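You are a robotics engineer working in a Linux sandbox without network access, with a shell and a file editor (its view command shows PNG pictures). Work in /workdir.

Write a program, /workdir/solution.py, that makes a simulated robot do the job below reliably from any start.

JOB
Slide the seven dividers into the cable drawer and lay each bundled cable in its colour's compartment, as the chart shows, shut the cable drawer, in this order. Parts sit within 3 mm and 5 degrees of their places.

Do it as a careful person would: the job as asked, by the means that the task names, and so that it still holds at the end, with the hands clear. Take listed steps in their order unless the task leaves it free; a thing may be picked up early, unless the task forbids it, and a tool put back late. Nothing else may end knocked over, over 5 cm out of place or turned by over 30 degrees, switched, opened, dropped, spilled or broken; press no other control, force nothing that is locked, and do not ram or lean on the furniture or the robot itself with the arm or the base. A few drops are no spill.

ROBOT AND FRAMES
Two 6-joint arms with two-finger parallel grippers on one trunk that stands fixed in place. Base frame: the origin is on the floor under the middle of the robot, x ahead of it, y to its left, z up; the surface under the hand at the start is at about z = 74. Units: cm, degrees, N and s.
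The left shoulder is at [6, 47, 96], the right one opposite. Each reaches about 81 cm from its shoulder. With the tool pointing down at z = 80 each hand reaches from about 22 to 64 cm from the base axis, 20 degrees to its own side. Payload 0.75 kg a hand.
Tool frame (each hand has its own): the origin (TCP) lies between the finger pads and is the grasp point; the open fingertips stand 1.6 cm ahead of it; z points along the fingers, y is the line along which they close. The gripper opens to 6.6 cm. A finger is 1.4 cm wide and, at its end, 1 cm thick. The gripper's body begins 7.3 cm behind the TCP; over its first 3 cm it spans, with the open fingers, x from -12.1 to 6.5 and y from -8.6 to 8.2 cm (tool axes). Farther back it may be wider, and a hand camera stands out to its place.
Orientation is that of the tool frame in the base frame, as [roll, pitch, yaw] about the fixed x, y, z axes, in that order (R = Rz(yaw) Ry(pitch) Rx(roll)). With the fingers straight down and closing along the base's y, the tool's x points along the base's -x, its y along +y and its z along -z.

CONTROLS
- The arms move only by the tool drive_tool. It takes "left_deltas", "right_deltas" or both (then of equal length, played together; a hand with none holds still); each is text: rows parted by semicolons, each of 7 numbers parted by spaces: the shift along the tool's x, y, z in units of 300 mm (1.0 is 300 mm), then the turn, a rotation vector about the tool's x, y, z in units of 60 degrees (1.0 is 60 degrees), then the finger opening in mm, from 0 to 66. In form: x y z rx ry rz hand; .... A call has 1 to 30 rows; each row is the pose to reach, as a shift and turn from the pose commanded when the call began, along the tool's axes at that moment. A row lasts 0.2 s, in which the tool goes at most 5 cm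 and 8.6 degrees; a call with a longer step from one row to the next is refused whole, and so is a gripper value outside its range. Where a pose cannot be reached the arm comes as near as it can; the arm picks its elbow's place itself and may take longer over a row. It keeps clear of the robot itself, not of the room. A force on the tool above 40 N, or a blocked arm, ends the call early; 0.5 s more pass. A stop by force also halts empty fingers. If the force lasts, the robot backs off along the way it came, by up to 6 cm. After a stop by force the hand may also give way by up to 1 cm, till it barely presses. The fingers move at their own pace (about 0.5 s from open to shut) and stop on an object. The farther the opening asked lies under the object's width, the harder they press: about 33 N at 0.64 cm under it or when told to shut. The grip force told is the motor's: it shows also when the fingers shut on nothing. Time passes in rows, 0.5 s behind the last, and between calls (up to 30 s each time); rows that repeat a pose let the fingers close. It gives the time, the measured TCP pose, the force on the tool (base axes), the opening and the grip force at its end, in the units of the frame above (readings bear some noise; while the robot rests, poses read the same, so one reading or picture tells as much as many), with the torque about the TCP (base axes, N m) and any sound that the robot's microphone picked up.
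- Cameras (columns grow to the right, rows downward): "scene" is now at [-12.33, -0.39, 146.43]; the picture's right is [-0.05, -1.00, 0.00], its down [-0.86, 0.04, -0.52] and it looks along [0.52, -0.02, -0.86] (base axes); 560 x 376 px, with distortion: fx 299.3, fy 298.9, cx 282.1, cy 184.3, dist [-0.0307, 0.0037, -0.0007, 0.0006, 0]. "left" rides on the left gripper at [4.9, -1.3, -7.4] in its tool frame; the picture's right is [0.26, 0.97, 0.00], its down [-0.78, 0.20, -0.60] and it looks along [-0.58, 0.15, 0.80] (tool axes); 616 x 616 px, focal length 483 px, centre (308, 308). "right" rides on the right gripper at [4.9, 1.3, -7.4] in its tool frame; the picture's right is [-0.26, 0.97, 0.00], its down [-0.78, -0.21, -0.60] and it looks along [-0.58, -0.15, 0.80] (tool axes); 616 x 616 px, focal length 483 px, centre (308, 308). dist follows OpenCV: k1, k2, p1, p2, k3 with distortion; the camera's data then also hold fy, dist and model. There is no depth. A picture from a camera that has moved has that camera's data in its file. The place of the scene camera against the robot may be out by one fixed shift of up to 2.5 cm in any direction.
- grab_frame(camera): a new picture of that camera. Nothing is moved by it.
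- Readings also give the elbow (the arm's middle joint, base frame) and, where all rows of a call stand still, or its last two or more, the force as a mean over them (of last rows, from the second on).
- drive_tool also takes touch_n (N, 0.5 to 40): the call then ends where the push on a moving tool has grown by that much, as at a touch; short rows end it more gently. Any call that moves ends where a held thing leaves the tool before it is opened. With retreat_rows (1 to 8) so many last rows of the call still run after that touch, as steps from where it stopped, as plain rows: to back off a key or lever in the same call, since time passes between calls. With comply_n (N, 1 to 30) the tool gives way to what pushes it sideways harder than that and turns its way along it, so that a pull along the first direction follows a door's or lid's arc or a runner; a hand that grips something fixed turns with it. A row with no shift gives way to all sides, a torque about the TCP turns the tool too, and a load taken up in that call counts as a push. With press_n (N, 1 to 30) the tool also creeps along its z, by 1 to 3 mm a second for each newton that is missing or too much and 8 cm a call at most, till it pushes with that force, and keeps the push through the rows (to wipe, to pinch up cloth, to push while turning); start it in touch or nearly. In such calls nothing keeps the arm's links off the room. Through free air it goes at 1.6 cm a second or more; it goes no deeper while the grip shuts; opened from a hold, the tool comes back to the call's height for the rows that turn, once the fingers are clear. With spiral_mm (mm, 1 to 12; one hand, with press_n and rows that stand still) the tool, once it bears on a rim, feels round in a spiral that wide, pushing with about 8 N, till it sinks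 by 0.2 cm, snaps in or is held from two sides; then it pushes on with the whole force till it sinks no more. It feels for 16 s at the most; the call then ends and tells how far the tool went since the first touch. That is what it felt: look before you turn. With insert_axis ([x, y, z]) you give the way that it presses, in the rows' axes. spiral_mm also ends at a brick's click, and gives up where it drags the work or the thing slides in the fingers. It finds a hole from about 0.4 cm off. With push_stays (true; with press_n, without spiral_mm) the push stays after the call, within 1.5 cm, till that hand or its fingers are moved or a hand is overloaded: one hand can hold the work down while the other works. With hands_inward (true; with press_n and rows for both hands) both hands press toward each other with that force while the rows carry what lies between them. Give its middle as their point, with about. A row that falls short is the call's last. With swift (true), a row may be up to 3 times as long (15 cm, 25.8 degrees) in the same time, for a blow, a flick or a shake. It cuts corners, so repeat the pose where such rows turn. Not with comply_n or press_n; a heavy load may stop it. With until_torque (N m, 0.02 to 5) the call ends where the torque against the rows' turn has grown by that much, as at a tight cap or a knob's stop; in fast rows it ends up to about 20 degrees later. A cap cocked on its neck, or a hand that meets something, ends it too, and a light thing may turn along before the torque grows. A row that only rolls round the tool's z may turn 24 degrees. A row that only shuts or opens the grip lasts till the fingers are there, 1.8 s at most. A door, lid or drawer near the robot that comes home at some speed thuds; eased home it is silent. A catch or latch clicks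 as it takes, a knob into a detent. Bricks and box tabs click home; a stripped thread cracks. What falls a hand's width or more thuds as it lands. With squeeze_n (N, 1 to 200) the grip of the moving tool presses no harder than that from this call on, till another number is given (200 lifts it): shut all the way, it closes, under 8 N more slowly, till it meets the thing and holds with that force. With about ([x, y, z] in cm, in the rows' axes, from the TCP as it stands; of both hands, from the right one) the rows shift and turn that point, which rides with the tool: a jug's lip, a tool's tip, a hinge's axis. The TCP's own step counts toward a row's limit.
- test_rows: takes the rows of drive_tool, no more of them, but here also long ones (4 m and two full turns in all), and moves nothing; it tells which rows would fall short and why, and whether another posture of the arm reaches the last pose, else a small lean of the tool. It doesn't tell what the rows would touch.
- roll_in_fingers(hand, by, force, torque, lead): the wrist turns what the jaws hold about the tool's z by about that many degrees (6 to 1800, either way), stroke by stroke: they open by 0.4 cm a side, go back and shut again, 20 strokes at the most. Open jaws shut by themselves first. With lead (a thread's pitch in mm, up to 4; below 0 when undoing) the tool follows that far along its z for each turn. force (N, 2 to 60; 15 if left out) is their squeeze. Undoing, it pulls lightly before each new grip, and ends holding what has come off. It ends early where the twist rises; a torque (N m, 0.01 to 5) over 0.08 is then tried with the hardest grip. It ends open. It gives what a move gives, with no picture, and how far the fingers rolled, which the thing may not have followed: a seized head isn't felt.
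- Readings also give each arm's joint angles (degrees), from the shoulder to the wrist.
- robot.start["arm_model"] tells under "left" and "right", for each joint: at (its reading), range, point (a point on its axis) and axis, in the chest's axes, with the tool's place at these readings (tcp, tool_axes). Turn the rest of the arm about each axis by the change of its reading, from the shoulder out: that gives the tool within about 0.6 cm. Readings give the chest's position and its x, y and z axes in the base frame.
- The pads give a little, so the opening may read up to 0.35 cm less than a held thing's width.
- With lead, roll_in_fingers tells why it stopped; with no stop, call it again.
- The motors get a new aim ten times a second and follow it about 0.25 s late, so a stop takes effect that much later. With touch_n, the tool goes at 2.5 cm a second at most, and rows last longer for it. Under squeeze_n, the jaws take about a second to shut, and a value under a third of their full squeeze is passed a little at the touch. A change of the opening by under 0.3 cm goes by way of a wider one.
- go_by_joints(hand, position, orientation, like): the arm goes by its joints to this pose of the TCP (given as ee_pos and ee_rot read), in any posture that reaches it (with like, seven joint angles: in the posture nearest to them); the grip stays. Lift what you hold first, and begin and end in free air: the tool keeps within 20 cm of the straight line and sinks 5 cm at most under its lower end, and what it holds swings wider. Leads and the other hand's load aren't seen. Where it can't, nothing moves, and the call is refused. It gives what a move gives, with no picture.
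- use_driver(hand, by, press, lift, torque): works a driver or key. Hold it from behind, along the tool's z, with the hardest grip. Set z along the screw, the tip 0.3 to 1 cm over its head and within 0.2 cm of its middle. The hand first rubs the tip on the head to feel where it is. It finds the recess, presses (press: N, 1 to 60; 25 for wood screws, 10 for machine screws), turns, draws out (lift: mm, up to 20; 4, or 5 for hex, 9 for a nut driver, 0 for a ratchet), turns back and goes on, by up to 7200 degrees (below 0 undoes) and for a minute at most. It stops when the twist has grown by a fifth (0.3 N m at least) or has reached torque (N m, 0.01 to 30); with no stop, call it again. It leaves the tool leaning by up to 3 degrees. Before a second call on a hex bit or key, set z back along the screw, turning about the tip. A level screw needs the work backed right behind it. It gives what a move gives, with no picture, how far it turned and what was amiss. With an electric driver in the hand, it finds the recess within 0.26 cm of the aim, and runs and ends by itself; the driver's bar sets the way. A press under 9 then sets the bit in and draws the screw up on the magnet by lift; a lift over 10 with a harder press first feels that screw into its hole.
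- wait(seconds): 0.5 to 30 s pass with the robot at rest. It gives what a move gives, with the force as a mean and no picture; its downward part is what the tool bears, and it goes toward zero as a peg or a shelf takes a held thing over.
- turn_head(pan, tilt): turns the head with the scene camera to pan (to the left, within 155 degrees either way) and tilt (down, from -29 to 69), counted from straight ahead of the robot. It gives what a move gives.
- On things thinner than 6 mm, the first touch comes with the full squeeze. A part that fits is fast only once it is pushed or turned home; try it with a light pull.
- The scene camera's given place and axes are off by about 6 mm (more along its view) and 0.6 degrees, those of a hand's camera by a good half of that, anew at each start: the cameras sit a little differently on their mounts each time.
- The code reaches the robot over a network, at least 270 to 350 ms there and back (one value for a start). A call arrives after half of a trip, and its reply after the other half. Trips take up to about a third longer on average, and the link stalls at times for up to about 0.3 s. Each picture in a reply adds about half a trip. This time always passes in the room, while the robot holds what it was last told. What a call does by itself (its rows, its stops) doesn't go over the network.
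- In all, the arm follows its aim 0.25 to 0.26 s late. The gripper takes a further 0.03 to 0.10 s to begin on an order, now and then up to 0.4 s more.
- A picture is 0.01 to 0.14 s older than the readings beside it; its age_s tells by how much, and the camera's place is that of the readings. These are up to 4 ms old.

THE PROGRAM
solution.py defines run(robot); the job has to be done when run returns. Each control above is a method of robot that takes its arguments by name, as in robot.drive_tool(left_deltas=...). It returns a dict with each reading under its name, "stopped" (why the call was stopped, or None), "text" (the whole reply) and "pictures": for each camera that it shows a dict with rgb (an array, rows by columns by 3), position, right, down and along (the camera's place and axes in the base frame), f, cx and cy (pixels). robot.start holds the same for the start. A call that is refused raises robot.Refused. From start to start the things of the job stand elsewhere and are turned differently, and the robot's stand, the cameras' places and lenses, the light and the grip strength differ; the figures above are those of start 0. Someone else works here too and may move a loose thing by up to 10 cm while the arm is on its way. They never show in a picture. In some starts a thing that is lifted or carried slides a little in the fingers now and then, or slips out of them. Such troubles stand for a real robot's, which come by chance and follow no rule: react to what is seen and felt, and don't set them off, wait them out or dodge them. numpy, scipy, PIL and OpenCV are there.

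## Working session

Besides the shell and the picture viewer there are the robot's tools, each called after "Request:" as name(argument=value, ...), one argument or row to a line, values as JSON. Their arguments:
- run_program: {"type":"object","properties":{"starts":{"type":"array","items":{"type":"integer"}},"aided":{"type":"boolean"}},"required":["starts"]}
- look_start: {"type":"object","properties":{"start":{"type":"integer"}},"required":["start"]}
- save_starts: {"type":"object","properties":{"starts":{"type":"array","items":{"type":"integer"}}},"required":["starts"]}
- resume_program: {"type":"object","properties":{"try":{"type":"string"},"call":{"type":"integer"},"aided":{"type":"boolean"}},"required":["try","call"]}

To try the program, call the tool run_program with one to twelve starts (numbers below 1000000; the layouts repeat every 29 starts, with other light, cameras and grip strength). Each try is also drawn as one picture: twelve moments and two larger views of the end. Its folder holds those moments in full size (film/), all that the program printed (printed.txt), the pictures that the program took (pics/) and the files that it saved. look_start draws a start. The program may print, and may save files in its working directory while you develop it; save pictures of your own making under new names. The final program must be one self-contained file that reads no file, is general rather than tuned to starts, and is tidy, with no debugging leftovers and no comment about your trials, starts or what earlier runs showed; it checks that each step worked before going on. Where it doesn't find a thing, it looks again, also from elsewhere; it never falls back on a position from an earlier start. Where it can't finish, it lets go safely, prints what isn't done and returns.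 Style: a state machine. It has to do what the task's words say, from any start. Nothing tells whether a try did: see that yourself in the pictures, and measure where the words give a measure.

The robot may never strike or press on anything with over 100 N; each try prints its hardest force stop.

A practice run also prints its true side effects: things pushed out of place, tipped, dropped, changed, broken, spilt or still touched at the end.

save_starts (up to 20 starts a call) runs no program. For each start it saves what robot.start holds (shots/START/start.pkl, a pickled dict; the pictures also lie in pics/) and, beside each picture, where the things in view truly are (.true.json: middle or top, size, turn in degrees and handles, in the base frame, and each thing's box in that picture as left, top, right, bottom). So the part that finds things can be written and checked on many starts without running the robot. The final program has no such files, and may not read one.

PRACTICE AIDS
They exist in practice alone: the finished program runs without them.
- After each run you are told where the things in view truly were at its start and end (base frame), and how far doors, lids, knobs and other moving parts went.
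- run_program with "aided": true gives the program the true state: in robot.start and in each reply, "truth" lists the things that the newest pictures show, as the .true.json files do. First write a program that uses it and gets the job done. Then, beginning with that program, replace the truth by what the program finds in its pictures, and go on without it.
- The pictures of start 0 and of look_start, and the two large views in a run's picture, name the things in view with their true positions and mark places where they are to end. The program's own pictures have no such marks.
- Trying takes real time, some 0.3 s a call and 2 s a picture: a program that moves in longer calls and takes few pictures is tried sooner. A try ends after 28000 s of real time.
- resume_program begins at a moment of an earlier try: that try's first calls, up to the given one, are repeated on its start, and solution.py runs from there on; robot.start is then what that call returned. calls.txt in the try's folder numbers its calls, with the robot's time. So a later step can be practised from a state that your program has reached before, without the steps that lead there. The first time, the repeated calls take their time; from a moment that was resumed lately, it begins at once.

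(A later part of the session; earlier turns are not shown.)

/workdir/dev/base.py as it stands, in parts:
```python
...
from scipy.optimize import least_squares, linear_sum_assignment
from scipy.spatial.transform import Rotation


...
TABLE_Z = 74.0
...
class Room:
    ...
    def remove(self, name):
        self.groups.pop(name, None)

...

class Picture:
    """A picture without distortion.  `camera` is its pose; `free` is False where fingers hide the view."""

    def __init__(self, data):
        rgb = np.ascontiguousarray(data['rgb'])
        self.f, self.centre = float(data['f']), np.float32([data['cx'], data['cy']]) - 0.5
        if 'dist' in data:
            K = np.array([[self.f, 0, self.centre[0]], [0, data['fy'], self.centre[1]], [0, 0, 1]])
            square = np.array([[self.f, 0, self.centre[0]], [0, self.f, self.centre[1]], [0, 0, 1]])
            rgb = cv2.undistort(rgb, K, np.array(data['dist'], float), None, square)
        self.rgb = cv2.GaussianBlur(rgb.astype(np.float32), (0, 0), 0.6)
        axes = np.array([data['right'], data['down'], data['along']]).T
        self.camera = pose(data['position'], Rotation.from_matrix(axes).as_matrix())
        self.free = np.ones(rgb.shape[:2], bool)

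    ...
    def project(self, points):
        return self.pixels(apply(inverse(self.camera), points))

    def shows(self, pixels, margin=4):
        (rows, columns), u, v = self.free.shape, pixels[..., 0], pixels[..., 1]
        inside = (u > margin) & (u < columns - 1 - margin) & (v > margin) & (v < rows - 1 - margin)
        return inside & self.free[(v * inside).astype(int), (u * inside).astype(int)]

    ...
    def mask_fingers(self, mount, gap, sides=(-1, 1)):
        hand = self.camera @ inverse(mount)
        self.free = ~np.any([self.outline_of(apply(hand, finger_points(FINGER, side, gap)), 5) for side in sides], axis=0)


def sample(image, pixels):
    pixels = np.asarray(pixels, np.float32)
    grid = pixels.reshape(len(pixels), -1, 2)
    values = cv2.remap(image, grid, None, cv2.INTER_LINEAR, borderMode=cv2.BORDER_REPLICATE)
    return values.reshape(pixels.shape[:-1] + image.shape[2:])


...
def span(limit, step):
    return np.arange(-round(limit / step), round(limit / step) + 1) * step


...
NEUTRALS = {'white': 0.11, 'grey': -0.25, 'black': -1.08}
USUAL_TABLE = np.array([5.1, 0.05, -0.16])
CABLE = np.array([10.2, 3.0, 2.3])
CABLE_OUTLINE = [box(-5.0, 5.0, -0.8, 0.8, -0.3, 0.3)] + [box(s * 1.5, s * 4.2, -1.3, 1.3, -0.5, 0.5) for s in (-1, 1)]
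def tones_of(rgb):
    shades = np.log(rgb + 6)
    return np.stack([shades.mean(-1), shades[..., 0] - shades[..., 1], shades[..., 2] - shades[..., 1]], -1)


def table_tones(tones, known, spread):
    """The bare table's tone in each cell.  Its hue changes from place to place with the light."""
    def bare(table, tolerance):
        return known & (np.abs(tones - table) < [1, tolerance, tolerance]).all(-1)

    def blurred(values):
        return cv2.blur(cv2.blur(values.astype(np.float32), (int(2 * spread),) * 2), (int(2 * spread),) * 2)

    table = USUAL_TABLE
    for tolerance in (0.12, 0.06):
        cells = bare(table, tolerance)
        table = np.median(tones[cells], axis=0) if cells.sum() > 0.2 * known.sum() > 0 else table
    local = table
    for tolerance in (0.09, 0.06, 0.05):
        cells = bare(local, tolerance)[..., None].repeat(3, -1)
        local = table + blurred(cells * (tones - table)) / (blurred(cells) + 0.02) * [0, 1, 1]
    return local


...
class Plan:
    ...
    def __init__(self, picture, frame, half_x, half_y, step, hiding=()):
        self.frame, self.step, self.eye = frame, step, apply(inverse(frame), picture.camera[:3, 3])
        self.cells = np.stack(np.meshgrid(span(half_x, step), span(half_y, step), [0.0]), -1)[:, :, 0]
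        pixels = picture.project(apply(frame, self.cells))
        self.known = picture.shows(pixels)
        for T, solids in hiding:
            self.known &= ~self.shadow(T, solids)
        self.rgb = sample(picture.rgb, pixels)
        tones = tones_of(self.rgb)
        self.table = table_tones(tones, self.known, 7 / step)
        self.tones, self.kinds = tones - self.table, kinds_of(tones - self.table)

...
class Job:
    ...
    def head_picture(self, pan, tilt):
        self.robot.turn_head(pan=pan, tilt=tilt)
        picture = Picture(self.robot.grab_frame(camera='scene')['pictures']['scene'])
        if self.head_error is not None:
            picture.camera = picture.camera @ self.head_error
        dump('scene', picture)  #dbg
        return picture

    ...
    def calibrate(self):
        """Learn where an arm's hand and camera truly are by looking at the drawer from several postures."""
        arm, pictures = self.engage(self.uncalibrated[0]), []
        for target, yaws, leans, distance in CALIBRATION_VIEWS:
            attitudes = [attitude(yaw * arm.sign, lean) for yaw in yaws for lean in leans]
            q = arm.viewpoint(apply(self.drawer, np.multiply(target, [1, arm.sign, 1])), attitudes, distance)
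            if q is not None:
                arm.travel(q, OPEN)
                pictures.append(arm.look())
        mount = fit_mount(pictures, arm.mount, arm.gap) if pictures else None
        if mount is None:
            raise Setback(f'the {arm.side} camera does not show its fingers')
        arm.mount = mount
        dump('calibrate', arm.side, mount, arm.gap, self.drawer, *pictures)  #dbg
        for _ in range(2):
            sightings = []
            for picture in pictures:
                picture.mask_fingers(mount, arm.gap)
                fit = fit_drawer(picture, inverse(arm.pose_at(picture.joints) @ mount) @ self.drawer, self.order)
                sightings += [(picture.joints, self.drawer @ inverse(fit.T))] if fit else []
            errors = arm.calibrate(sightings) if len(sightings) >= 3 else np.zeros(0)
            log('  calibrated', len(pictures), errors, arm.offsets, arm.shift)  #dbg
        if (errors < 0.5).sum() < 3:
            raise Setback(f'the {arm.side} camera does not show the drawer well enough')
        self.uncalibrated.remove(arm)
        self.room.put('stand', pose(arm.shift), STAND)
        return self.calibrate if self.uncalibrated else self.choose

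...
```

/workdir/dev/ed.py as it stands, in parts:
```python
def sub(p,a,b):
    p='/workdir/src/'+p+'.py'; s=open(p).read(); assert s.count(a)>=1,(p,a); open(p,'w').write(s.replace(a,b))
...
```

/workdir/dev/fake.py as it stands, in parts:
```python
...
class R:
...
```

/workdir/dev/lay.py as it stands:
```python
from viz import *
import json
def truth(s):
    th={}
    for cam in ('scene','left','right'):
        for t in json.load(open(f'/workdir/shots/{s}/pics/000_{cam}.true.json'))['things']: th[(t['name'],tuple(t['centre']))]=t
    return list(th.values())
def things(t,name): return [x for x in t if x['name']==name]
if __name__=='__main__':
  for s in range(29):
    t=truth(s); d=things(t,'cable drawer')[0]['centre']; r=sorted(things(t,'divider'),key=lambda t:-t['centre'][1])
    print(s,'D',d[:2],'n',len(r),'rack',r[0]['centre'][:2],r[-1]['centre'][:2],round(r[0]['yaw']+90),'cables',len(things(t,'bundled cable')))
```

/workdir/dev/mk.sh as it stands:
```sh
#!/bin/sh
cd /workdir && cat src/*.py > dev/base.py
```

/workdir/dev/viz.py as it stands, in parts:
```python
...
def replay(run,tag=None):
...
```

```bash
cd /workdir; cat src/g_arm.py; cat dev/t_head.py dev/head.sh dev/t_hv.py dev/viz.py dev/t_v.py dev/ld.py
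```

```text
# ------------------------------------------------------------------ the arms

OPEN, SHUT = 6.6, 0.0
TCP = pose([0, 0, -TCP_TO_TIP])
TIP_OFFSET = pose([0.4, 0, -0.1])
NOTHING = np.zeros((0, 3))
STRETCHED = 27
MOST_BIAS = np.array([0.6, 1.8, 1.3, 0.8, 0.8, 0.8])


class Setback(Exception):
    """A step did not work as meant; the state machine decides what to do about it."""


class Arm:
    """One arm.  Its poses are in the world frame, once it has been calibrated against the drawer."""

    def __init__(self, robot, side, room):
        self.robot, self.side, self.room, self.sign = robot, side, room, 1 if side == 'left' else -1
        self.take(robot.start)
        first = robot.start.get('pictures', {}).get(side) or robot.grab_frame(camera=side)['pictures'][side]
        self.read_mount = inverse(forward(side, self.joints)) @ Picture(first).camera
        self.mount = inverse(TIP_OFFSET) @ self.read_mount
        self.offsets, self.shift = np.zeros(6), np.zeros(3)
        self.aim = forward(side, self.joints)
        self.sense, self.bias = np.zeros(6), np.zeros((2, 6))
        self.opening, self.load, self.held, self.stopped = OPEN, NOTHING, None, None
        self.random = np.random.default_rng(0)

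    def take(self, reply):
        """Note the readings of a reply."""
        self.gap = reply[f'{self.side}_finger_gap']
        self.force = np.array(reply[f'{self.side}_force'])
        self.joints = np.delete(reply[f'{self.side}_joint angles'], 2) * JOINT_SIGNS[self.side]
        rotation = Rotation.from_euler('xyz', reply[f'{self.side}_ee_rot'], degrees=True).as_matrix()
        self.read = pose(reply[f'{self.side}_ee_pos'], rotation) @ inverse(TCP)
        self.refine_joints(self.read)

    def refine_joints(self, read):
        finer = nearest_posture(self.side, read, self.joints)
        if finer is not None and np.abs(finer - self.joints).max() < 2:
            self.joints = finer

    def pose_at(self, q):
        return shifted(forward(self.side, q + self.offsets), self.shift) @ TIP_OFFSET

    @property
    def pose(self):
        return self.pose_at(self.joints)

    def postures(self, T):
        found = postures(self.side, shifted(T @ inverse(TIP_OFFSET), -self.shift))
        return [q - self.offsets for q in found if in_range(q - self.offsets)]

    def look(self, fingers=(-1, 1)):
        picture = Picture(self.robot.grab_frame(camera=self.side)['pictures'][self.side])
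        self.refine_joints(picture.camera @ inverse(self.read_mount))
        picture.joints, picture.camera = self.joints, self.pose @ self.mount
        picture.mask_fingers(self.mount, self.gap, fingers)
        return picture

    def calibrate(self, sightings):
        """Fit the joints' zero errors and the shoulder's place to (joint angles, true camera pose) pairs.

        Returns the distance that is left for each pair."""
        def errors(x):
            self.offsets, self.shift = x[:6], x[6:]
            return np.array([to_vector(inverse(self.pose_at(q)) @ camera @ inverse(self.mount)) for q, camera in sightings])

        def misfit(x):
            return np.r_[(errors(x) / np.repeat([0.15, 0.3], 3)).ravel(), x / [1.2, 0.7, 0.7, 4, 4, 4, 2, 2, 1]]

        return np.linalg.norm(errors(least_squares(misfit, np.zeros(9), loss='soft_l1').x)[:, :3], axis=1)

    # Planning

    def next_posture(self, T, q, leeway):
        """The posture next to q for this pose; given leeway, or with the wrist nearly straight, one that comes close."""
        exact = min(self.postures(T), key=lambda other: np.abs(other - q).sum(), default=None)
        if exact is not None and np.abs(exact - q).max() < 15:
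            return exact
        if abs(q[4]) > 25 and not leeway:
            return None

        def misfit(other):
            return np.r_[to_vector(inverse(T) @ self.pose_at(other)) * np.repeat([10, 1], 3), 0.1 * (other - q)]

        near = least_squares(misfit, np.clip(q, JOINT_LOW, JOINT_HIGH), bounds=(JOINT_LOW, JOINT_HIGH), xtol=1e-4).x
        return near if np.abs(misfit(near)[:6]).max() < 3 + leeway else None

    def line(self, start, goals, step=2.0, leeway=0):
        """Postures along straight lines through the goals, or None if the arm cannot follow them."""
        path, T = [start], self.pose_at(start)
        for goal in goals:
            v = to_vector(inverse(T) @ goal)
            count = int(np.ceil(max(np.linalg.norm(v[:3]) / step, np.linalg.norm(v[3:]) / 5, 0.1)))
            for k in range(1, count + 1):
                path.append(self.next_posture(blend(T, goal, k / count), path[-1], leeway))
                if path[-1] is None:
                    return None
            T = goal
        return path[1:]

    def sweep(self, corners):
        """Postures along straight lines in joint space, near enough to each other to be rows of a call."""
        path = [corners[0]]
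        for start, end in zip(corners, corners[1:]):
            count = 1 + int(np.abs(end - start).max() / 7)
            while True:
                leg = np.linspace(start, end, count + 1)
                poses = [forward(self.side, q) @ TCP for q in leg]
                steps = np.array([to_vector(inverse(A) @ B) for A, B in zip(poses, poses[1:])]).reshape(-1, 2, 3)
                excess = (np.linalg.norm(steps, axis=2) / [3.6, 6.8]).max()
                if excess <= 1:
                    break
                count = 1 + int(count * excess)
            path += list(leg[1:])
        return path[1:]

    def clearance(self, path, gap=None, load=None, ignore=()):
        """For each posture, the room that is left around the arm, the hand and what it carries."""
        hand = np.concatenate([hand_points(self.gap if gap is None else gap), self.load if load is None else load])
        joints = np.array([elbow_and_wrist(self.side, q) for q in path]) + self.shift
        forearm = joints[:, :1] + np.linspace(0, 1, 8)[:, None] * (joints[:, 1:] - joints[:, :1])
        return np.minimum(self.room.clearance(np.array([apply(self.pose_at(q), hand) for q in path]), ignore),
                          self.room.clearance(forearm, ignore) - LINK_RADIUS)

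    def posture_for(self, goals, margin=0.0, elbow=STRETCHED, **shape):
        """The handiest posture at the first goal from which the arm gets through the others, or None."""
        for q in sorted(self.postures(goals[0]), key=lambda q: abs(q[3]) + 0.3 * abs(q[5])):
            path = self.line(q, goals)
            if path and min(p[2] for p in path) > elbow and self.clearance(path, **shape).min() > margin:
                return q
        return None

    def strain(self, T):
        """How near this pose brings the arm to being stretched, folded, twisted or straight in the wrist."""
        return min((max(0, 35 - abs(q[4])) / 8 + max(0, 55 - q[2], q[2] - 135) / 15 + abs(q[3]) / 90 + abs(q[5]) / 180
                    for q in self.postures(T)), default=np.inf)

    def viewpoint(self, target, attitudes, distance=24.0):
        """A posture, in the first of the attitudes that is free, with the target in sight clear of the fingers."""
        for R in attitudes:
            q = self.posture_for([pose(target - R @ apply(self.mount, np.array([0, -0.25, 1]) * distance), R)], 2.0, gap=OPEN)
            if q is not None:
                return q
        return None

    def raised(self, q, height):
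        """The posture that holds the hand higher by this much; if that twists the wrist, one that raises the wrist."""
        lifted = sorted(self.postures(shifted(self.pose_at(q), [0, 0, height])), key=lambda other: np.abs(other - q).max())
        if not lifted:
            return q + [0, -height, 0, 0, 0, 0]
        return lifted[0] if np.abs(lifted[0] - q).max() < 45 else np.r_[lifted[0][:3], q[3:]]

    def detours(self, start, goal, tries):
        """Lists of postures to go by, the plainest first."""
        yield []
        for height in (4, 7, 12):
            up, over, down = (self.raised(q, height) for q in (start, (start + goal) / 2, goal))
            yield from ([over], [up], [down], [up, down])
        up, down = self.raised(start, 4), self.raised(goal, 4)
        for spread in np.linspace(0.3, 1.5, tries):
            middle = (start + goal) / 2 + [0, -8, 0, 0, 0, 0] + self.random.normal(0, [15, 15, 15, 25, 25, 25]) * spread
            middle = np.clip(middle, JOINT_LOW + 1, JOINT_HIGH - 1)
            yield [up, middle, down] if self.random.random() < 0.6 else [middle]

    def keeps_clear(self, path, margin, slope):
        """Whether a path keeps this margin, which narrows with this slope to the room that there is at its ends."""
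        steps = np.diff([forward(self.side, q)[:3, 3] for q in path], axis=0)
        gone, room = np.r_[0, np.linalg.norm(steps, axis=1).cumsum()], self.clearance(path)
        narrowed = np.minimum(room[0] + slope * gone, room[-1] + slope * (gone[-1] - gone)) - 0.25
        return (room > np.minimum(margin, narrowed)).all()

    def free_paths(self, goal):
        """Paths to this posture, those with the widest margin first."""
        for margin, slope, tries in ((3.0, 0.4, 20), (1.8, 0.2, 60), (0.7, 0.03, 150)):
            for vias in self.detours(self.joints, goal, tries):
                rows = np.array([self.joints, *self.sweep([self.joints, *vias, goal])])
                finer = np.r_[np.linspace(rows[:-1], rows[1:], 3, endpoint=False, axis=1).reshape(-1, 6), [goal]]
                if all(map(in_range, vias)) and all(self.keeps_clear(path, margin, slope) for path in (rows, finer)):
                    log('    route', margin, len(vias), len(rows), self.clearance(rows[[0, -1]])) if margin < 3 else None  #dbg
                    yield list(rows[1:])

    def swing(self, path):
        """How far a path swings the hand's load back towards the robot, or high above the table."""
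        x, _, z = np.array([(self.pose_at(q) @ self.held)[:3, 3] for q in path]).T
        return max(0, min(x[0], x[-1], 33) - x.min() - 2) + max(0, z.max() - max(z[0], z[-1], 102) - 2) / 2

    def route(self, goal):
        """A free path to this posture; with a load, one that swings it as little as can be found."""
        options = []
        for path in itertools.islice(self.free_paths(goal), 20):
            options.append((0 if self.held is None else self.swing(path), path))
            if options[-1][0] == 0:
                break
        if not options:
            raise Setback(f'the {self.side} arm finds no free way')
        return min(options, key=lambda option: option[0])[1]

    # Moving

    def lag(self, q, sense):
        """How far gravity and friction leave each joint from its aim when it moves in this sense."""
        upper = UPPER_ARM * np.sin(np.radians(q[1] + ELBOW_OFFSET)) / 30
        weight = forward(self.side, q) @ [0, 0, -13, 1]
        fore = (weight[:3] - SHOULDERS[self.side]) @ turn('z', q[0])[:, 0] / 30 - upper
        load = 0.78 * upper + 0.57 * fore
        wrist = [forward(self.side, q)[2, 2] - forward(self.side, q + np.eye(6)[j])[2, 2] for j in (3, 4)]
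        sag = np.array([0, load, 0.37, 31 * wrist[0], 33 * wrist[1], 0])
        friction = np.array([0.15, 0.36 + 0.38 * abs(load), 0.36, 0.1, 0.13, 0.07])
        return sag - sense * friction + self.bias[(sense > 0).astype(int), range(6)]

    def drive(self, aims, opening=None, **options):
        """Send the aims as rows.  Returns whether they ran to their end."""
        self.opening = self.opening if opening is None else opening
        aims = subdivided([self.aim] + aims)
        for first in range(0, len(aims), 30):
            batch = aims[first:first + 30]
            rows = [to_vector(inverse(self.aim @ TCP) @ T @ TCP) / np.repeat([30, 60], 3) for T in batch]
            text = ';'.join(' '.join(f'{x:.6f}' for x in row) + f' {10 * self.opening:.1f}' for row in rows)
            reply = self.robot.drive_tool(**{f'{self.side}_deltas': text}, **options)
            self.take(reply)
            self.stopped = reply['stopped']
            finished = not self.stopped and 'out of reach' not in reply['text']
            self.aim = batch[-1] if finished else self.read
            if self.held is not None and (self.gap < 0.1 or 'left the tool' in str(self.stopped)):
                raise Setback(f'the {self.side} hand lost what it held')
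            if not finished:
                return False
        return True

    def follow(self, path, opening=None, touching=False, **options):
        """Drive through the postures, allowing for the joints' lag."""
        aims, turning = [], self.joints
        start = self.joints  #dbg
        for q in path:
            moving = np.abs(q - turning) > [0.05, 0.1, 0.1, 0.15, 0.15, 0.15]
            self.sense, turning = np.where(moving, np.sign(q - turning), self.sense), np.where(moving, q, turning)
            aims.append(forward(self.side, q - self.lag(q, self.sense)))
        finished = self.drive(aims + aims[-1:], opening, **options)
        dump('follow', self.side, np.array(path), start, self.joints, self.sense, self.bias.copy(), touching, finished, np.array([q - self.lag(q, self.sense) for q in path[-1:]]))  #dbg
        if finished and not touching:
            error = np.clip(self.joints - path[-1], -0.6, 0.6)
            self.bias[(self.sense > 0).astype(int), range(6)] += error * [0.6, 0.6, 0.6, 0.25, 0.25, 0.25]
            self.bias = np.clip(self.bias, -MOST_BIAS, MOST_BIAS)
        return finished

    def move(self, *goals, step=2.0, touching=False, **options):
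        """Go in straight lines through the goals; only a move that is meant to touch may end early."""
        path = self.line(self.joints, goals, step, leeway=4)
        if path is None:
            raise Setback(f'the {self.side} arm cannot get there')
        if not self.follow(path, touching=touching, **options) and not touching:
            raise Setback(f'the {self.side} arm was stopped')

    def settle(self, goal, within=0.2, tries=3):
        """Correct until the fingertips are within this distance of the goal."""
        for _ in range(tries):
            if np.linalg.norm(self.pose[:3, 3] - goal[:3, 3]) > within:
                self.move(goal)

    def gain_room(self):
        """In a tight place, go up a little if that gives more room."""
        path = self.line(self.joints, [shifted(self.pose, [0, 0, 3])], 1.0) or []
        room = self.clearance([self.joints, *path])
        if room[0] < 1.5 and room.min() > room[0] - 0.2 and room[-1] > room[0] + 0.4:
            self.follow(path, touching=True)

    def travel(self, q, opening=None):
        """Go through free air to this posture."""
        if q is None:
            raise Setback(f'the {self.side} arm cannot get there')
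        self.gain_room()
        for _ in range(2):
            finished = self.follow(self.route(q) + [q], opening)
            if finished and (np.abs(self.joints - q) < [5, 5, 5, 30, 8, 30]).all():
                return
            log('   travel off', self.joints, q)  #dbg
            if self.stopped:
                break
        raise Setback(f'the {self.side} arm was held up on its way')

    def rise(self, height):
        """Go straight up, as far towards this height as the arm can."""
        for part in (1, 0.6, 0.3):
            path = self.line(self.joints, [shifted(self.pose, [0, 0, part * height])], 1.0)
            if path:
                self.follow(path, touching=True)
                return

    def park(self):
        """Stand by the arm's own shoulder, clear of the other arm and of the head's view."""
        T = pose([22, 45 * self.sign, 104], attitude())
        if np.linalg.norm(self.pose[:3, 3] - T[:3, 3]) > 6:
            self.travel(self.posture_for([T], load=NOTHING))

    def grip(self, opening, **options):
        self.drive([self.aim] * 3, opening, **options)

    def hold(self, held, solid):
        """Note that a thing of this shape sits in the hand with this pose."""
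        self.held, self.load = from_vector(to_vector(held)), apply(held, box_points(solid, 2.5))

    def let_go(self, opening):
        self.held, self.load = None, NOTHING
        self.grip(opening)


def subdivided(poses):
    """The poses after the first, with more put in wherever a step is too long for one row."""
    rows = []
    for A, B in zip(poses, poses[1:]):
        step = to_vector(inverse(A @ TCP) @ B @ TCP)
        count = 1 + int(max(np.linalg.norm(step[:3]) / 4.8, np.linalg.norm(step[3:]) / 8.3))
        rows += [blend(A, B, k / count) for k in range(1, count + 1)]
    return rows


import sys; sys.path.insert(0,'/workdir/dev')
from fake import *
L=[]
base.log=lambda *a:L.append(a)
def case(s):
    st=R(s).start; p=Picture(st['pictures']['scene']); tr=truth(s%29); d=things(tr,'cable drawer')[0]['centre']; Dt=pose([d[0]+1.8,d[1],FLOOR_Z])
    hands=[(hand_read(st,x),hand_solids(6.6)) for x in ('left','right')]
    f=locate_drawer(p); ok=f is not None and np.linalg.norm((f[0]-Dt)[:3,3])<4
    if ok: D,p.camera=f
    else: D=Dt
    return p,D,D@inverse(Dt),ok,hands,tr,[(D,DRAWER_SOLIDS+[HANDLE]),(D,[CABINET,CHART])]
if __name__=='__main__':
  for s in range(1000+int(sys.argv[1]),int(sys.argv[2]),2):
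    L.clear(); p,D,S,ok,hands,tr,furn=case(s); o=[] if ok else ['nodrawer']
    rack=locate_rack(p,range(7),furn); r=things(tr,'divider'); Rt=S@pose(np.mean([x['centre'] for x in r],0),turn('z',r[0]['yaw']+90))
    rs=[a[3] for a in L if a[0]=='  rack'][0]
    if rack is None or np.linalg.norm((rack-Rt)[:2,3])>(1.5 if ok else 4) or rs<0.6: o.append(f'rack {rs:.2f} {None if rack is None else to_vector(inverse(Rt)@rack)[[0,1,5]]}')
    plan=Plan(p,pose([46,0,CABLE_Z]),27,68,0.3,furn+hands); plan.keep_to_table(); found=find_cables(plan,list(COLOURS))
    for c,t in zip(COLOURS,things(tr,'bundled cable')):
        q=apply(S,t['centre']); i=np.unravel_index(np.linalg.norm(apply(plan.frame,plan.cells)[...,:2]-q[:2],axis=2).argmin(),plan.known.shape)
        vis=plan.known[max(i[0]-10,0):i[0]+11,max(i[1]-10,0):i[1]+11].mean()
        sc=[a[4] for a in L if a[0]=='  cable' and c in found and np.allclose(a[2],found[c][:2,3])]
        e=np.linalg.norm(found[c][:2,3]-q[:2]) if c in found else np.inf
        if e>(1.8 if ok else 4) or sc[0]<0.55: o.append(f'{c} e{e:.1f} s{sc[0] if sc else 0:.2f} v{vis:.1f}')
    n=[a for a in L if a[0]=='  neutrals']
    print(s,*o,'|',np.sort(n[0][1]) if n else None,flush=True)
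cd /workdir; sh dev/mk.sh; (python3 dev/t_head.py 0 ${1:-1100} > /tmp/a0 2>&1 & python3 dev/t_head.py 1 ${1:-1100} > /tmp/a1 2>&1; wait); sort -n /tmp/a0 /tmp/a1 > /tmp/head1; grep -v -E "^[0-9]+ (nodrawer )?\|" /tmp/head1 | head -50; grep -c nodrawer /tmp/head1; python3 - <<'F'
import re,numpy as np
A=[np.array(l.split('[')[-1].strip(' ]\n').split(),float) for l in open('/tmp/head1')]
A=np.array([a for a in A if len(a)==3]); print(len(A)); print(np.percentile(A,[0,2,10,50,90,98,100],axis=0).T.round(2))
F
import sys; sys.path.insert(0,'/workdir/dev')
from t_head import *
ims=[]
for s in map(int,sys.argv[1:]):
    p,D,S,ok,hands,tr,furn=case(s)
    plan=Plan(p,pose([46,0,CABLE_Z]),27,68,0.3,furn+hands); print(s,plan.table[::113,60].ravel())
    k=kinds(plan)[50:]; cv2.putText(k,str(s),(2,15),0,.5,(0,255,0),1)
    ims+=[k,np.clip(plan.rgb,0,255).astype(np.uint8).transpose(1,0,2)[::-1,::-1][50:]]
sheet(ims,2,scale=2)
from base import *
def draw(p,T,edges,solids=(),o=None,col=(0,255,0),gain=None):
    if o is None:
        o=p.rgb*(gain or min(2.5,200/np.percentile(p.rgb,90))); o[~p.free]=o[~p.free]*.8+[0,0,50]; o=np.clip(o,0,255).astype(np.uint8)
    P,_=edge_points(edges,.25); c=apply(T,P); P=P[(c[:,2]>2)&unhidden(inverse(T)[:3,3],P,[(np.eye(4),solids)])]; uv=p.pixels(apply(T,P)); uv=uv[p.shows(uv,1)]
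    for u,v in uv.round().astype(int): o[v,u]=col
    return o
def sheet(ims,cols,out='dev/v.png',scale=1):
    ims=list(ims)
    while len(ims)%cols: ims.append(ims[0]*0)
    m=np.vstack([np.hstack(ims[i:i+cols]) for i in range(0,len(ims),cols)])
    if scale!=1: m=cv2.resize(m,None,fx=scale,fy=scale,interpolation=cv2.INTER_AREA if scale<1 else cv2.INTER_NEAREST)
    cv2.imwrite(out,m[...,::-1])
def hand_read(last,side): return pose(last[side+'_ee_pos'],Rotation.from_euler('xyz',last[side+'_ee_rot'],degrees=True).as_matrix())@pose([0,0,1.6])
def q_read(last,side): return np.array(last[side+'_joint angles'])[[0,1,3,4,5,6]]*JOINT_SIGNS[side]
np.set_printoptions(precision=2,suppress=True,linewidth=170)
import pickle, glob, json, base
from PIL import Image
def load_pic(png):
    d=json.load(open(png[:-4]+'.json')); d['rgb']=np.array(Image.open(png).convert('RGB')); return Picture(d)
def replay(run,tag=None):
    files=sorted((f for f in glob.glob(f'/workdir/runs/{run}/pics/*.png') if '/000_' not in f),key=lambda f:int(f.split('/')[-1].split('_')[0])); f=open(f'/workdir/runs/{run}/dump.pkl','rb')
    def fat(x):
        if isinstance(x,tuple) and len(x)==2 and isinstance(x[0],str):
            if x[0]=='PICS': return [fat(p) for p in x[1]]
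            if x[0]=='GRID': return getattr(base,x[1]) if x[1] else None
            if x[0]=='PIC':
                d=dict(x[1]); p=load_pic(files[d['index']]); sh=d.pop('shape'); d['free']=np.unpackbits(d['free'])[:sh[0]*sh[1]].reshape(sh).astype(bool); p.__dict__.update(d); p.file=files[d['index']]; return p
        return x
    while True:
        try: t,a,k=pickle.load(f)
        except EOFError: return
        if tag is None or t==tag: yield t,[fat(x) for x in a],{n:fat(x) for n,x in k.items()}
PAL=dict(table=(200,190,160),lining=(200,100,30),wood=(140,110,60),case=(70,20,10),neutral=(255,255,255),blue=(0,80,255),green=(0,200,0),yellow=(255,255,0),pink=(255,120,220),red=(255,0,0))
def kinds(plan):
    o=np.array([PAL[k] for k in TONES],np.uint8)[plan.kinds]; o[~plan.known]=0; return o.transpose(1,0,2)[::-1,::-1].copy()
import sys; sys.path.insert(0,'/workdir/dev')
from viz import *
def files(run): return sorted((f for f in glob.glob(f'/workdir/runs/{run}/pics/*.png') if '/000_' not in f),key=lambda f:int(f.split('/')[-1].split('_')[0]))
def calls(run): return [int(l.split()[0].strip(':.')) for l in open(f'/workdir/runs/{run}/calls.txt') if 'grab_frame' in l]
ims=[]
for a in sys.argv[3:]:
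    run,ns=a.split(':'); F=files(run); C=calls(run)
    for n in ns.split(','):
        i=min(range(len(C)),key=lambda i:abs(C[i]-int(n))); im=np.array(Image.open(F[i]).convert('RGB')); o=np.zeros((616,616,3),np.uint8); o[:im.shape[0],:im.shape[1]]=im
        cv2.putText(o,f'{run[4:]} {C[i]}',(5,605),0,.8,(0,255,0),2); ims.append(o)
sheet(ims,int(sys.argv[1]),'/workdir/dev/v.png',float(sys.argv[2]))
from fake import *
def load(run,n,start=None):
    s=int(run.split('start')[1])%29
    j=Job(R(s)); st,arms,j.room.groups,D0=pickle.load(open(f'/workdir/runs/{run}/state{n}.pkl','rb')); j.__dict__.update(st); j.uncalibrated=[]; j.arm=None if j.arm is None else j.arms[j.arm]
    for a,d in zip(j.arms,arms): a.__dict__.update(d)
    return j
```

```bash
cd /workdir; cat dev/spy.py; cat dev/t_g.py; ls dev; ls | head -50; ls runs 2>/dev/null | tail -20
```

```text
import pickle, time
np.set_printoptions(precision=2,suppress=True,linewidth=190)
OUT=open('log.txt','w'); LOG=[]
def log(*a): print(*a,file=OUT,flush=True)
class Spy:
    def __init__(s,r): s.r=r; s.start=r.start; s.Refused=r.Refused; s.truth=r.start.get('truth'); s.D0=(things(s.truth or [],'cable drawer') or [{'centre':None}])[0]['centre']; s.n=0; s.t=0; s.grabs=0
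    def __getattr__(s,k):
        def f(**kw):
            o=getattr(s.r,k)(**kw); s.n+=1; s.t=o.get('time',s.t)
            if k=='grab_frame': s.truth=o.get('truth'); s.pic=o['pictures'][kw['camera']]; s.pic['index']=s.grabs; s.pic['truth']=s.truth; s.grabs+=1
            elif o.get('stopped') or 'reach' in o['text'] or 'ound' in o['text']: log('   !!',s.n,k,o['text'][o['text'].find('head pan'):][25:400].replace('\n',' '))
            return o
        return f
def things(t,name): return [x for x in (t if isinstance(t,list) else t['things']) if x['name']==name]
def eul(T): return Rotation.from_matrix(T[:3,:3]).as_euler('xyz',degrees=True)
def true_divider(arm,k):
    r=arm.robot
    if not r.truth or r.D0 is None: return None
    p=np.array([r.D0[0]+1.8,r.D0[1]+groove_y(k),FLOOR_Z+2]); c=things(r.truth,'divider')
    if not c: return None
    t=min(c,key=lambda x:np.linalg.norm(x['centre']-p)); return np.r_[t['centre']-p,t['yaw']%180-90,t['foot_top_z'][1]-t['foot_top_z'][0]-4]
DUMP=open('dump.pkl','wb')
class Ref:
    pass
def slim(x):
    if isinstance(x,list) and x and isinstance(x[0],Picture): return ('PICS',[slim(p) for p in x])
    if isinstance(x,Picture): return ('PIC',dict({k:v for k,v in x.__dict__.items() if k not in('rgb','free')},free=np.packbits(x.free),shape=x.free.shape))
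    if isinstance(x,np.ndarray) and x.ndim==3 and len(x)>200: return ('GRID',next((k for k,v in globals().items() if v is x),None))
    return x
def dump(tag,*a,**k): pickle.dump((tag,[slim(x) for x in a],{n:slim(x) for n,x in k.items()}),DUMP); DUMP.flush()
def dumped(name):
    f=globals()[name]
    def g(*a,**k): dump(name,*a,**k); return f(*a,**k)
    globals()[name]=g
for n_ in ('fit_divider','fit_drawer','fit_cable','fit_laid_cable','fit_rack','track_drawer','find_stray_divider'):
    if n_ in globals(): dumped(n_)
_init=Picture.__init__
def _init2(s,d): _init(s,d); s.index=d.get('index'); s.truth=d.get('truth')
Picture.__init__=_init2
def true_offset(arm,G):
    c=things(arm.robot.truth or [],'divider')
    if not c: return None
    t=min(c,key=lambda x:np.linalg.norm(x['centre']-G[:3,3])); return np.r_[apply(inverse(G),t['centre']),wrap(t['yaw']+90-heading(G[:3,0]),180)]

JOB=[]
def to_true(): 
    j=JOB[0]; d=j.robot.D0; return pose([d[0]+1.8,d[1],FLOOR_Z])@inverse(j.open_drawer)
def true_cable(arm,G,colour):
    c=things(arm.robot.truth or [],'bundled cable')
    if not c or arm.robot.D0 is None: return None
    G=to_true()@G; t=min(c,key=lambda x:np.linalg.norm(x['centre']-G[:3,3])); return np.r_[apply(inverse(G),t['centre']),wrap(t['yaw']-heading(G[:3,0]),180),t['foot_top_z'][1]-t['foot_top_z'][0]]
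def true_laid(arm,colour): return true_cable(arm,JOB[0].compartment(colour),colour)
_to=true_offset
def true_offset(arm,G): return None if arm.robot.D0 is None else _to(arm,to_true()@G)
def true_stray(arm,G):
    c=things(arm.robot.truth or [],'divider')
    if not c or arm.robot.D0 is None: return None
    G=to_true()@G; t=min(c,key=lambda x:np.linalg.norm(x['centre']-G[:3,3])); return np.array(t['centre']),t['centre']-G[:3,3],t['yaw'],t['tilt'],t['foot_top_z']
def save_state(job):
    st={k:(job.arms.index(v) if isinstance(v,Arm) else v) for k,v in job.__dict__.items() if k not in('robot','room','arms','uncalibrated','gentle_grips')}
    pickle.dump((st,[{k:v for k,v in a.__dict__.items() if k not in('robot','room')} for a in job.arms],job.room.groups,job.robot.D0),open(f'state{job.robot.n}.pkl','wb'))
def load_state(job,blob):
    st,arms,job.room.groups,job.robot.D0=pickle.loads(blob); job.__dict__.update(st); job.uncalibrated=[]; job.arm=None if job.arm is None else job.arms[job.arm]
    for a,d in zip(job.arms,arms): a.__dict__.update(d)
def dev_setup(job): pass
def dev_run(job):
    import traceback
    JOB.append(job); dev_setup(job)
    try: job.run()
    except Exception: log(traceback.format_exc()); print(traceback.format_exc()[-400:])
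def note_bug(t):
    import traceback
    if not isinstance(t,Setback): log('BUG',traceback.format_exc()); print('BUG')
import sys; sys.path.insert(0,'/workdir/dev')
from fake import *
runs=sorted(glob.glob('runs/029*')+glob.glob('runs/03*'))
out=[]
for r in runs:
    run=r[5:]; f=open(f'runs/{run}/dump.pkl','rb')
    for t,a,k in replay(run,'fit_cable'):
        if a[2] in NEUTRALS: out.append((run,a))
pickle.dump(out,open('/tmp/neutral.pkl','wb')); print(len(out))
out=[]
for r in runs:
    for t,a,k in replay(r[5:],'fit_laid_cable'): out.append((r[5:],a))
pickle.dump(out,open('/tmp/laid.pkl','wb')); print(len(out))
P.pkl
ba0.py
ba1.py
ba2.py
base.py
build.sh
c.png
cabs.py
crop.py
ed.py
fake.py
final.sh
fing.py
fits.pkl
head.sh
ims.pkl
ins.py
k.py
lab.py
lay.py
ld.py
lg.sh
lib0.py
m.png
m0.png
m12.png
m18.png
m2.py
m24.png
m6.png
mk.sh
mont.py
plot.py
r.png
reach.py
rect.py
sc.py
spy.py
st.py
st2.py
st3.py
sum.py
sw.py
t1.py
t_bk.py
t_bl.py
t_blk.py
t_cab.py
t_cal.py
t_chk.py
t_col.py
t_col2.py
t_div.py
t_dp.py
t_dr.py
t_dv.py
t_dv2.py
t_far.py
t_fing.py
t_fol.py
t_g.py
t_head.py
t_ho.py
t_hv.py
t_k.py
t_lab.py
t_lag.py
t_lay.py
t_pl.py
t_rep.py
t_ro.py
t_rt.py
t_sc.py
t_sc0.py
t_sil.py
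t_sl.py
t_st.py
t_sv.py
t_take.py
t_tone.py
t_tr.py
t_v.py
v.png
viz.py
x_cab.py
x_data.py
x_data2.py
x_drop.py
x_dropdata.py
x_ins.py
x_probe.py
x_push.py
x_sing.py
x_slide.py
__pycache__
dev
keep
pics
runs
shots
solution.py
src
start0
029_start24
029_start9
030_start103
030_start107
030_start109
030_start87
030_start90
030_start91
030_start95
030_start98
031_start118
031_start121
031_start122
031_start123
031_start126
031_start128
031_start130
031_start131
031_start132
031_start138
```

```bash
cd /workdir; cat dev/fake.py; cat > dev/t_g.py <<'E'
import sys; sys.path.insert(0,'/workdir/dev')
from fake import *
def table_tone(picture):
    cells = np.stack(np.meshgrid(35 + span(7, 0.5), span(45, 0.5), [TABLE_Z]), -1).reshape(-1, 3)
    pixels = picture.project(cells)
    tones, table = tones_of(sample(picture.rgb, pixels[picture.shows(pixels)])), USUAL_TABLE
    n=len(tones)
    for tolerance in (0.4, 0.2, 0.1, 0.06):
        m=(np.abs(tones - table) < [1, tolerance, tolerance]).all(-1)
        table = np.median(tones[m], axis=0)
    return np.r_[table,m.sum()/n,n]
A=[]
for s in range(1000,1100):
    st=R(s).start
    A.append([table_tone(Picture(st['pictures'][c])) for c in ('scene','left','right')])
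A=np.array(A)
for c in range(3): print(np.percentile(A[:,c],[0,2,10,50,90,98,100],axis=0).T.round(2))
for s in range(100):
    if np.abs(A[s,:,1:3]-USUAL_TABLE[1:]).max()>0.11 or A[s,:,3].min()<0.3: print(1000+s,A[s,:,:4].ravel())
E
sh dev/mk.sh; python3 dev/t_g.py
```

```text
from viz import *
from lay import truth,things
import pickle
base.log=lambda *a:0
base.dump=lambda *a,**k:0
class R:
    def __init__(s,n): s.start=pickle.load(open(f'/workdir/shots/{n}/start.pkl','rb'))
def world(s,dividers=True):
    t=truth(s); d=things(t,'cable drawer')[0]['centre']; D=pose([d[0]+1.8,d[1],FLOOR_Z]); r=things(t,'divider')
    room=Room(); room.put('table',np.eye(4),[TABLE]); room.put('stand',np.eye(4),STAND); room.put('drawer',D,drawer_shape()[1]+[HANDLE,CABINET,CHART])
    RK=pose(np.mean([x['centre'] for x in r],0),turn('z',r[0]['yaw']+90)); room.put('rack',RK,[RACK_BLOCK])
    if dividers: room.put('dividers',D,divider_solids(range(7)))
    C=[pose([*c['centre'][:2],CABLE_Z],turn('z',c['yaw'])) for c in things(t,'bundled cable')]
    for i,c in enumerate(C): room.put(i,c,[CABLE_BOX])
    rb=R(s); return room,D,RK,C,[Arm(rb,x,room) for x in ('left','right')]
def fake_job(s):
    room,D,RK,C,arms=world(s); j=Job(R(s)); j.open_drawer=D; j.order=COLOURS; j.rack=RK if abs(heading(RK[:3,0]))<90 else RK@END_FOR_END; j.cables=dict(zip(COLOURS,C)); j.uncalibrated=[]
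    j.table=np.float32([[D[0,3]-33,-100],[D[0,3]-33,100],[90,100],[90,-100]]); j.refresh_room(); return jTraceback (most recent call last):
  File "/workdir/dev/t_g.py", line 15, in <module>
    A.append([table_tone(Picture(st['pictures'][c])) for c in ('scene','left','right')])
              ~~~~~~~~~~^^^^^^^^^^^^^^^^^^^^^^^^^^^^
  File "/workdir/dev/t_g.py", line 6, in table_tone
    tones, table = tones_of(sample(picture.rgb, pixels[picture.shows(pixels)])), USUAL_TABLE
                            ~~~~~~^^^^^^^^^^^^^^^^^^^^^^^^^^^^^^^^^^^^^^^^^^^^
  File "/workdir/dev/base.py", line 324, in sample
    grid = pixels.reshape(len(pixels), -1, 2)
ValueError: cannot reshape array of size 0 into shape (0,newaxis,2)
```

```bash
cd /workdir; cat > dev/t_g.py <<'E'
import sys; sys.path.insert(0,'/workdir/dev')
from fake import *
def table_tone(pictures):
    cells = np.stack(np.meshgrid(35 + span(7, 0.5), span(45, 0.5), [TABLE_Z]), -1).reshape(-1, 3)
    tones = np.concatenate([tones_of(sample(p.rgb, p.project(cells)))[p.shows(p.project(cells))] for p in pictures])
    table = USUAL_TABLE
    n=len(tones)
    for tolerance in (0.4, 0.2, 0.1, 0.06):
        m=(np.abs(tones - table) < [1, tolerance, tolerance]).all(-1)
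        table = np.median(tones[m], axis=0)
    return np.r_[table,m.sum()/n,n]
A=[]
for s in range(1000,1100):
    st=R(s).start
    A.append(table_tone([Picture(st['pictures']['scene'])]))
A=np.array(A)
print(np.percentile(A,[0,2,10,50,90,98,100],axis=0).T.round(2))
for s in range(100):
    if np.abs(A[s,1:3]-USUAL_TABLE[1:]).max()>0.1 or A[s,3].min()<0.3: print(1000+s,A[s,:4].ravel())
for r in sorted(glob.glob('runs/03*')):
    o=[]
    for t,a,k in replay(r[5:]):
        if t=='scene' and not o: o.append(table_tone([a[0]]))
        if t=='calibrate':
            P=a[4:]
            for p in P: p.mask_fingers(a[1],a[2])
            o.append(table_tone(P))
            if len(o)==3: break
    print(r[5:],*[x[:4] for x in o],[x[4] for x in o[1:]])
E
python3 dev/t_g.py | sed 's/np.float64//g'
```

```text
[[   4.62    4.81    4.92    5.06    5.2     5.28    5.35]
 [  -0.07   -0.02    0.01    0.05    0.1     0.14    0.15]
 [  -0.3    -0.25   -0.23   -0.19   -0.13   -0.1    -0.07]
 [   0.5     0.51    0.57    0.66    0.75    0.81    0.81]
 [5249.   5249.   5249.   5249.   5249.   5249.   5249.  ]]
1073 [ 5.07 -0.07 -0.13  0.78]
1089 [ 4.98  0.15 -0.3   0.65]
030_start103 [ 5.21  0.03 -0.18  0.66] [ 5.01  0.07 -0.22  0.56] [ 5.1   0.07 -0.21  0.7 ] [(704.0), (717.0)]
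030_start107 [ 5.24  0.06 -0.21  0.54] [ 5.22  0.05 -0.19  0.64] [ 4.64  0.04 -0.21  0.59] [(942.0), (1101.0)]
030_start109 [ 5.25  0.02 -0.18  0.7 ] [ 5.2   0.01 -0.17  0.79] [ 5.27  0.01 -0.16  0.6 ] [(1007.0), (857.0)]
030_start87 [ 5.13  0.   -0.18  0.69] [ 5.08  0.05 -0.2   0.78] [ 5.21  0.04 -0.18  0.81] [(1374.0), (1261.0)]
030_start90 [ 5.15  0.05 -0.14  0.61] [ 5.11  0.05 -0.15  0.68] [ 5.2   0.05 -0.15  0.7 ] [(388.0), (374.0)]
030_start91 [ 5.07  0.15 -0.27  0.69] [ 5.04  0.06 -0.2   0.69] [ 5.16  0.1  -0.23  0.69] [(402.0), (401.0)]
030_start95 [ 5.08  0.04 -0.16  0.61] [ 5.18  0.02 -0.17  0.85] [ 5.06  0.04 -0.17  0.74] [(921.0), (889.0)]
030_start98 [ 4.97  0.02 -0.17  0.61] [ 4.96  0.03 -0.17  0.69] [ 5.13  0.01 -0.16  0.7 ] [(632.0), (612.0)]
031_start118 [ 5.07  0.07 -0.18  0.68] [ 5.15  0.04 -0.18  0.63] [ 4.99  0.03 -0.15  0.66] [(973.0), (1006.0)]
031_start121 [ 5.21  0.06 -0.2   0.62] [ 5.16  0.1  -0.23  0.83] [ 5.2  0.1 -0.2  1. ] [(256.0), (226.0)]
031_start122 [ 5.15  0.06 -0.2   0.55] [ 5.23 -0.01 -0.19  0.76] [ 5.26  0.07 -0.21  0.92] [(125.0), (104.0)]
031_start123 [ 5.01  0.08 -0.17  0.74] [ 5.17  0.07 -0.16  0.85] [ 5.13  0.05 -0.14  0.79] [(656.0), (652.0)]
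031_start126 [ 5.02  0.05 -0.18  0.61] [ 4.96  0.05 -0.17  0.73] [ 5.12  0.02 -0.15  0.59] [(1254.0), (1154.0)]
031_start128 [ 5.13  0.02 -0.15  0.69] [ 5.15  0.04 -0.15  0.57] [ 5.2   0.04 -0.14  0.57] [(135.0), (131.0)]
031_start130 [ 5.12  0.06 -0.2   0.67] [ 5.26  0.05 -0.2   0.9 ] [ 5.3   0.04 -0.2   0.78] [(1134.0), (1270.0)]
031_start131 [ 4.83  0.11 -0.22  0.53] [ 4.9   0.12 -0.22  0.62] [ 4.91  0.13 -0.21  0.51] [(811.0), (955.0)]
031_start132 [ 5.22  0.05 -0.2   0.66] [ 5.08  0.05 -0.2   0.51] [ 5.07  0.   -0.18  0.62] [(819.0), (836.0)]
031_start138 [ 5.15  0.02 -0.16  0.68] [ 5.12  0.   -0.16  0.73] [ 5.13  0.02 -0.15  0.59] [(1339.0), (1152.0)]
```

```bash
cd /workdir; python3 - <<'E'
import sys; sys.path.insert(0,'dev')
from ed import *
sub('f_z_colour','USUAL_TABLE = np.array([5.1, 0.05, -0.16])\n','')
sub('a_head','from scipy.spatial.transform import Rotation\n','from scipy.spatial.transform import Rotation\n')
sub('d_vision','''class Picture:
    """A picture without distortion.  `camera` is its pose; `free` is False where fingers hide the view."""
''','''USUAL_TABLE = np.array([5.1, 0.05, -0.18])


class Picture:
    """A picture without distortion.

    `camera` is its pose, `table` the tone that the table has in it; `free` is False where fingers hide the view."""
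''')
sub('d_vision',"self.free = np.ones(rgb.shape[:2], bool)","self.free, self.table = np.ones(rgb.shape[:2], bool), USUAL_TABLE")
sub('f_z_colour','''def table_tones(tones, known, spread):
    """The bare table's tone in each cell.  Its hue changes from place to place with the light."""
    def bare(table, tolerance):
        return known & (np.abs(tones - table) < [1, tolerance, tolerance]).all(-1)

    def blurred(values):
        return cv2.blur(cv2.blur(values.astype(np.float32), (int(2 * spread),) * 2), (int(2 * spread),) * 2)

    table = USUAL_TABLE
    for tolerance in (0.12, 0.06):
        cells = bare(table, tolerance)
        table = np.median(tones[cells], axis=0) if cells.sum() > 0.2 * known.sum() > 0 else table
    local = table
    for tolerance in (0.09, 0.06, 0.05):
        cells = bare(local, tolerance)[..., None].repeat(3, -1)
''','''def alike(tones, tone, tolerance):
    return (np.abs(tones - tone) < [1, tolerance, tolerance]).all(-1)


def prevailing(tones, tone, tolerances):
    """The tone near the given one that many of these share."""
    for tolerance in tolerances:
        near = tones[alike(tones, tone, tolerance)]
        tone = np.median(near, axis=0) if len(near) > 0.2 * len(tones) > 10 else tone
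    return tone


def table_tone(pictures):
    """The tone that the front of the table has in these pictures of one camera."""
    cells = np.stack(np.meshgrid(35 + span(7, 0.5), span(45, 0.5), [TABLE_Z]), -1).reshape(-1, 3)
    tones = [tones_of(sample(p.rgb, p.project(cells)))[p.shows(p.project(cells))] for p in pictures]
    return prevailing(np.concatenate(tones), USUAL_TABLE, (0.4, 0.2, 0.1, 0.06))


def table_tones(tones, known, usual, spread):
    """The bare table's tone in each cell.  Its hue changes from place to place with the light."""
    def blurred(values):
        return cv2.blur(cv2.blur(values.astype(np.float32), (int(2 * spread),) * 2), (int(2 * spread),) * 2)

    local = table = prevailing(tones[known], usual, (0.11, 0.06))
    for tolerance in (0.09, 0.06, 0.05):
        cells = (known & alike(tones, local, tolerance))[..., None].repeat(3, -1)
''')
sub('f_z_colour',"table_tones(tones, self.known, 7 / step)","table_tones(tones, self.known, picture.table, 7 / step)")
sub('g_arm',"picture.joints, picture.camera = self.joints, self.pose @ self.mount","picture.joints, picture.camera, picture.table = self.joints, self.pose @ self.mount, self.table_tone")
sub('g_arm',"self.offsets, self.shift = np.zeros(6), np.zeros(3)\n","self.offsets, self.shift, self.table_tone = np.zeros(6), np.zeros(3), USUAL_TABLE\n")
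sub('j_job',"""            picture.camera = picture.camera @ self.head_error
""","""            picture.camera = picture.camera @ self.head_error
        picture.table = table_tone([picture])
""")
sub('j_job',"""        self.uncalibrated.remove(arm)
""","""        arm.table_tone = table_tone(pictures)
        self.uncalibrated.remove(arm)
""")
E
sed -i "s/p=Picture(st\['pictures'\]\['scene'\]);/p=Picture(st['pictures']['scene']); p.table=table_tone([p]);/" dev/t_head.py
sed -i "s/^A=\[np.array(l.split/A=[np.array(l.split/; s/for l in open('\/tmp\/head1')\]/for l in open('\/tmp\/head1') if 'None' not in l and 'rack' not in l]/" dev/head.sh
cat dev/ed.py; time sh dev/head.sh
```

```text
def sub(p,a,b):
    p='/workdir/src/'+p+'.py'; s=open(p).read(); assert s.count(a)>=1,(p,a); open(p,'w').write(s.replace(a,b))
def block(p,a,b,new):
    p='/workdir/src/'+p+'.py'; s=open(p).read(); i=s.index(a); j=len(s) if b is None else s.index(b,i); open(p,'w').write(s[:i]+new+s[j:])
1005 nodrawer yellow e3.0 s0.47 v1.0 | [-1.31 -1.07 -0.17  0.18]
1006 blue e0.2 s0.50 v1.0 | [-1.16 -0.22  0.11]
1015 white einf s0.00 v0.7 grey e21.6 s0.75 v1.0 pink e2.1 s0.76 v1.0 | [-1.74 -1.12 -0.27 -0.2 ]
1017 red e0.6 s0.40 v1.0 | [-1.81 -1.14 -0.19  0.22]
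1031 yellow e0.1 s0.51 v1.0 | [-1.25 -1.1  -0.26  0.1 ]
1035 blue e0.4 s0.53 v1.0 yellow e0.5 s0.49 v1.0 | [-1.61 -1.02 -0.1   0.16]
1037 yellow e0.9 s0.44 v1.0 | [-1.83 -1.19 -0.12  0.2 ]
1038 yellow e0.2 s0.51 v1.0 | [-0.94 -0.28  0.15]
1042 nodrawer yellow e1.3 s0.53 v1.0 | [-1.3  -1.11 -0.23  0.2 ]
1058 yellow e0.6 s0.51 v1.0 | [-1.68 -1.07 -0.27  0.18]
1062 white e71.0 s0.75 v1.0 | [-1.06 -0.21  0.13  0.28]
1066 yellow e0.6 s0.49 v1.0 | [-1.72 -1.13 -0.17  0.2 ]
1071 rack 0.54 [ 0.34  2.12 -8.1 ] yellow e1.3 s0.48 v1.0 | [-1.75 -0.98  0.01  0.21]
1072 yellow e0.2 s0.52 v1.0 | [-1.35 -1.07 -0.11  0.17]
1075 yellow e0.4 s0.49 v1.0 | [-1.46 -1.19 -0.18  0.24]
1077 yellow e0.3 s0.52 v1.0 | [-1.85 -1.1   0.01  0.12]
1087 yellow e0.1 s0.53 v1.0 | [-1.7  -1.08 -0.25  0.13]
1092 yellow e1.0 s0.38 v1.0 | [-0.99 -0.16  0.21]
1095 yellow e0.5 s0.49 v1.0 | [-1.38 -1.17 -0.11  0.27]
4
43
[[-1.29 -1.26 -1.19 -1.14 -1.02 -0.96 -0.94]
 [-0.42 -0.41 -0.37 -0.22 -0.14 -0.12 -0.1 ]
 [-0.08 -0.07  0.02  0.15  0.23  0.33  0.38]]
real	4m44.121s
user	9m8.136s
sys	0m3.354s
```

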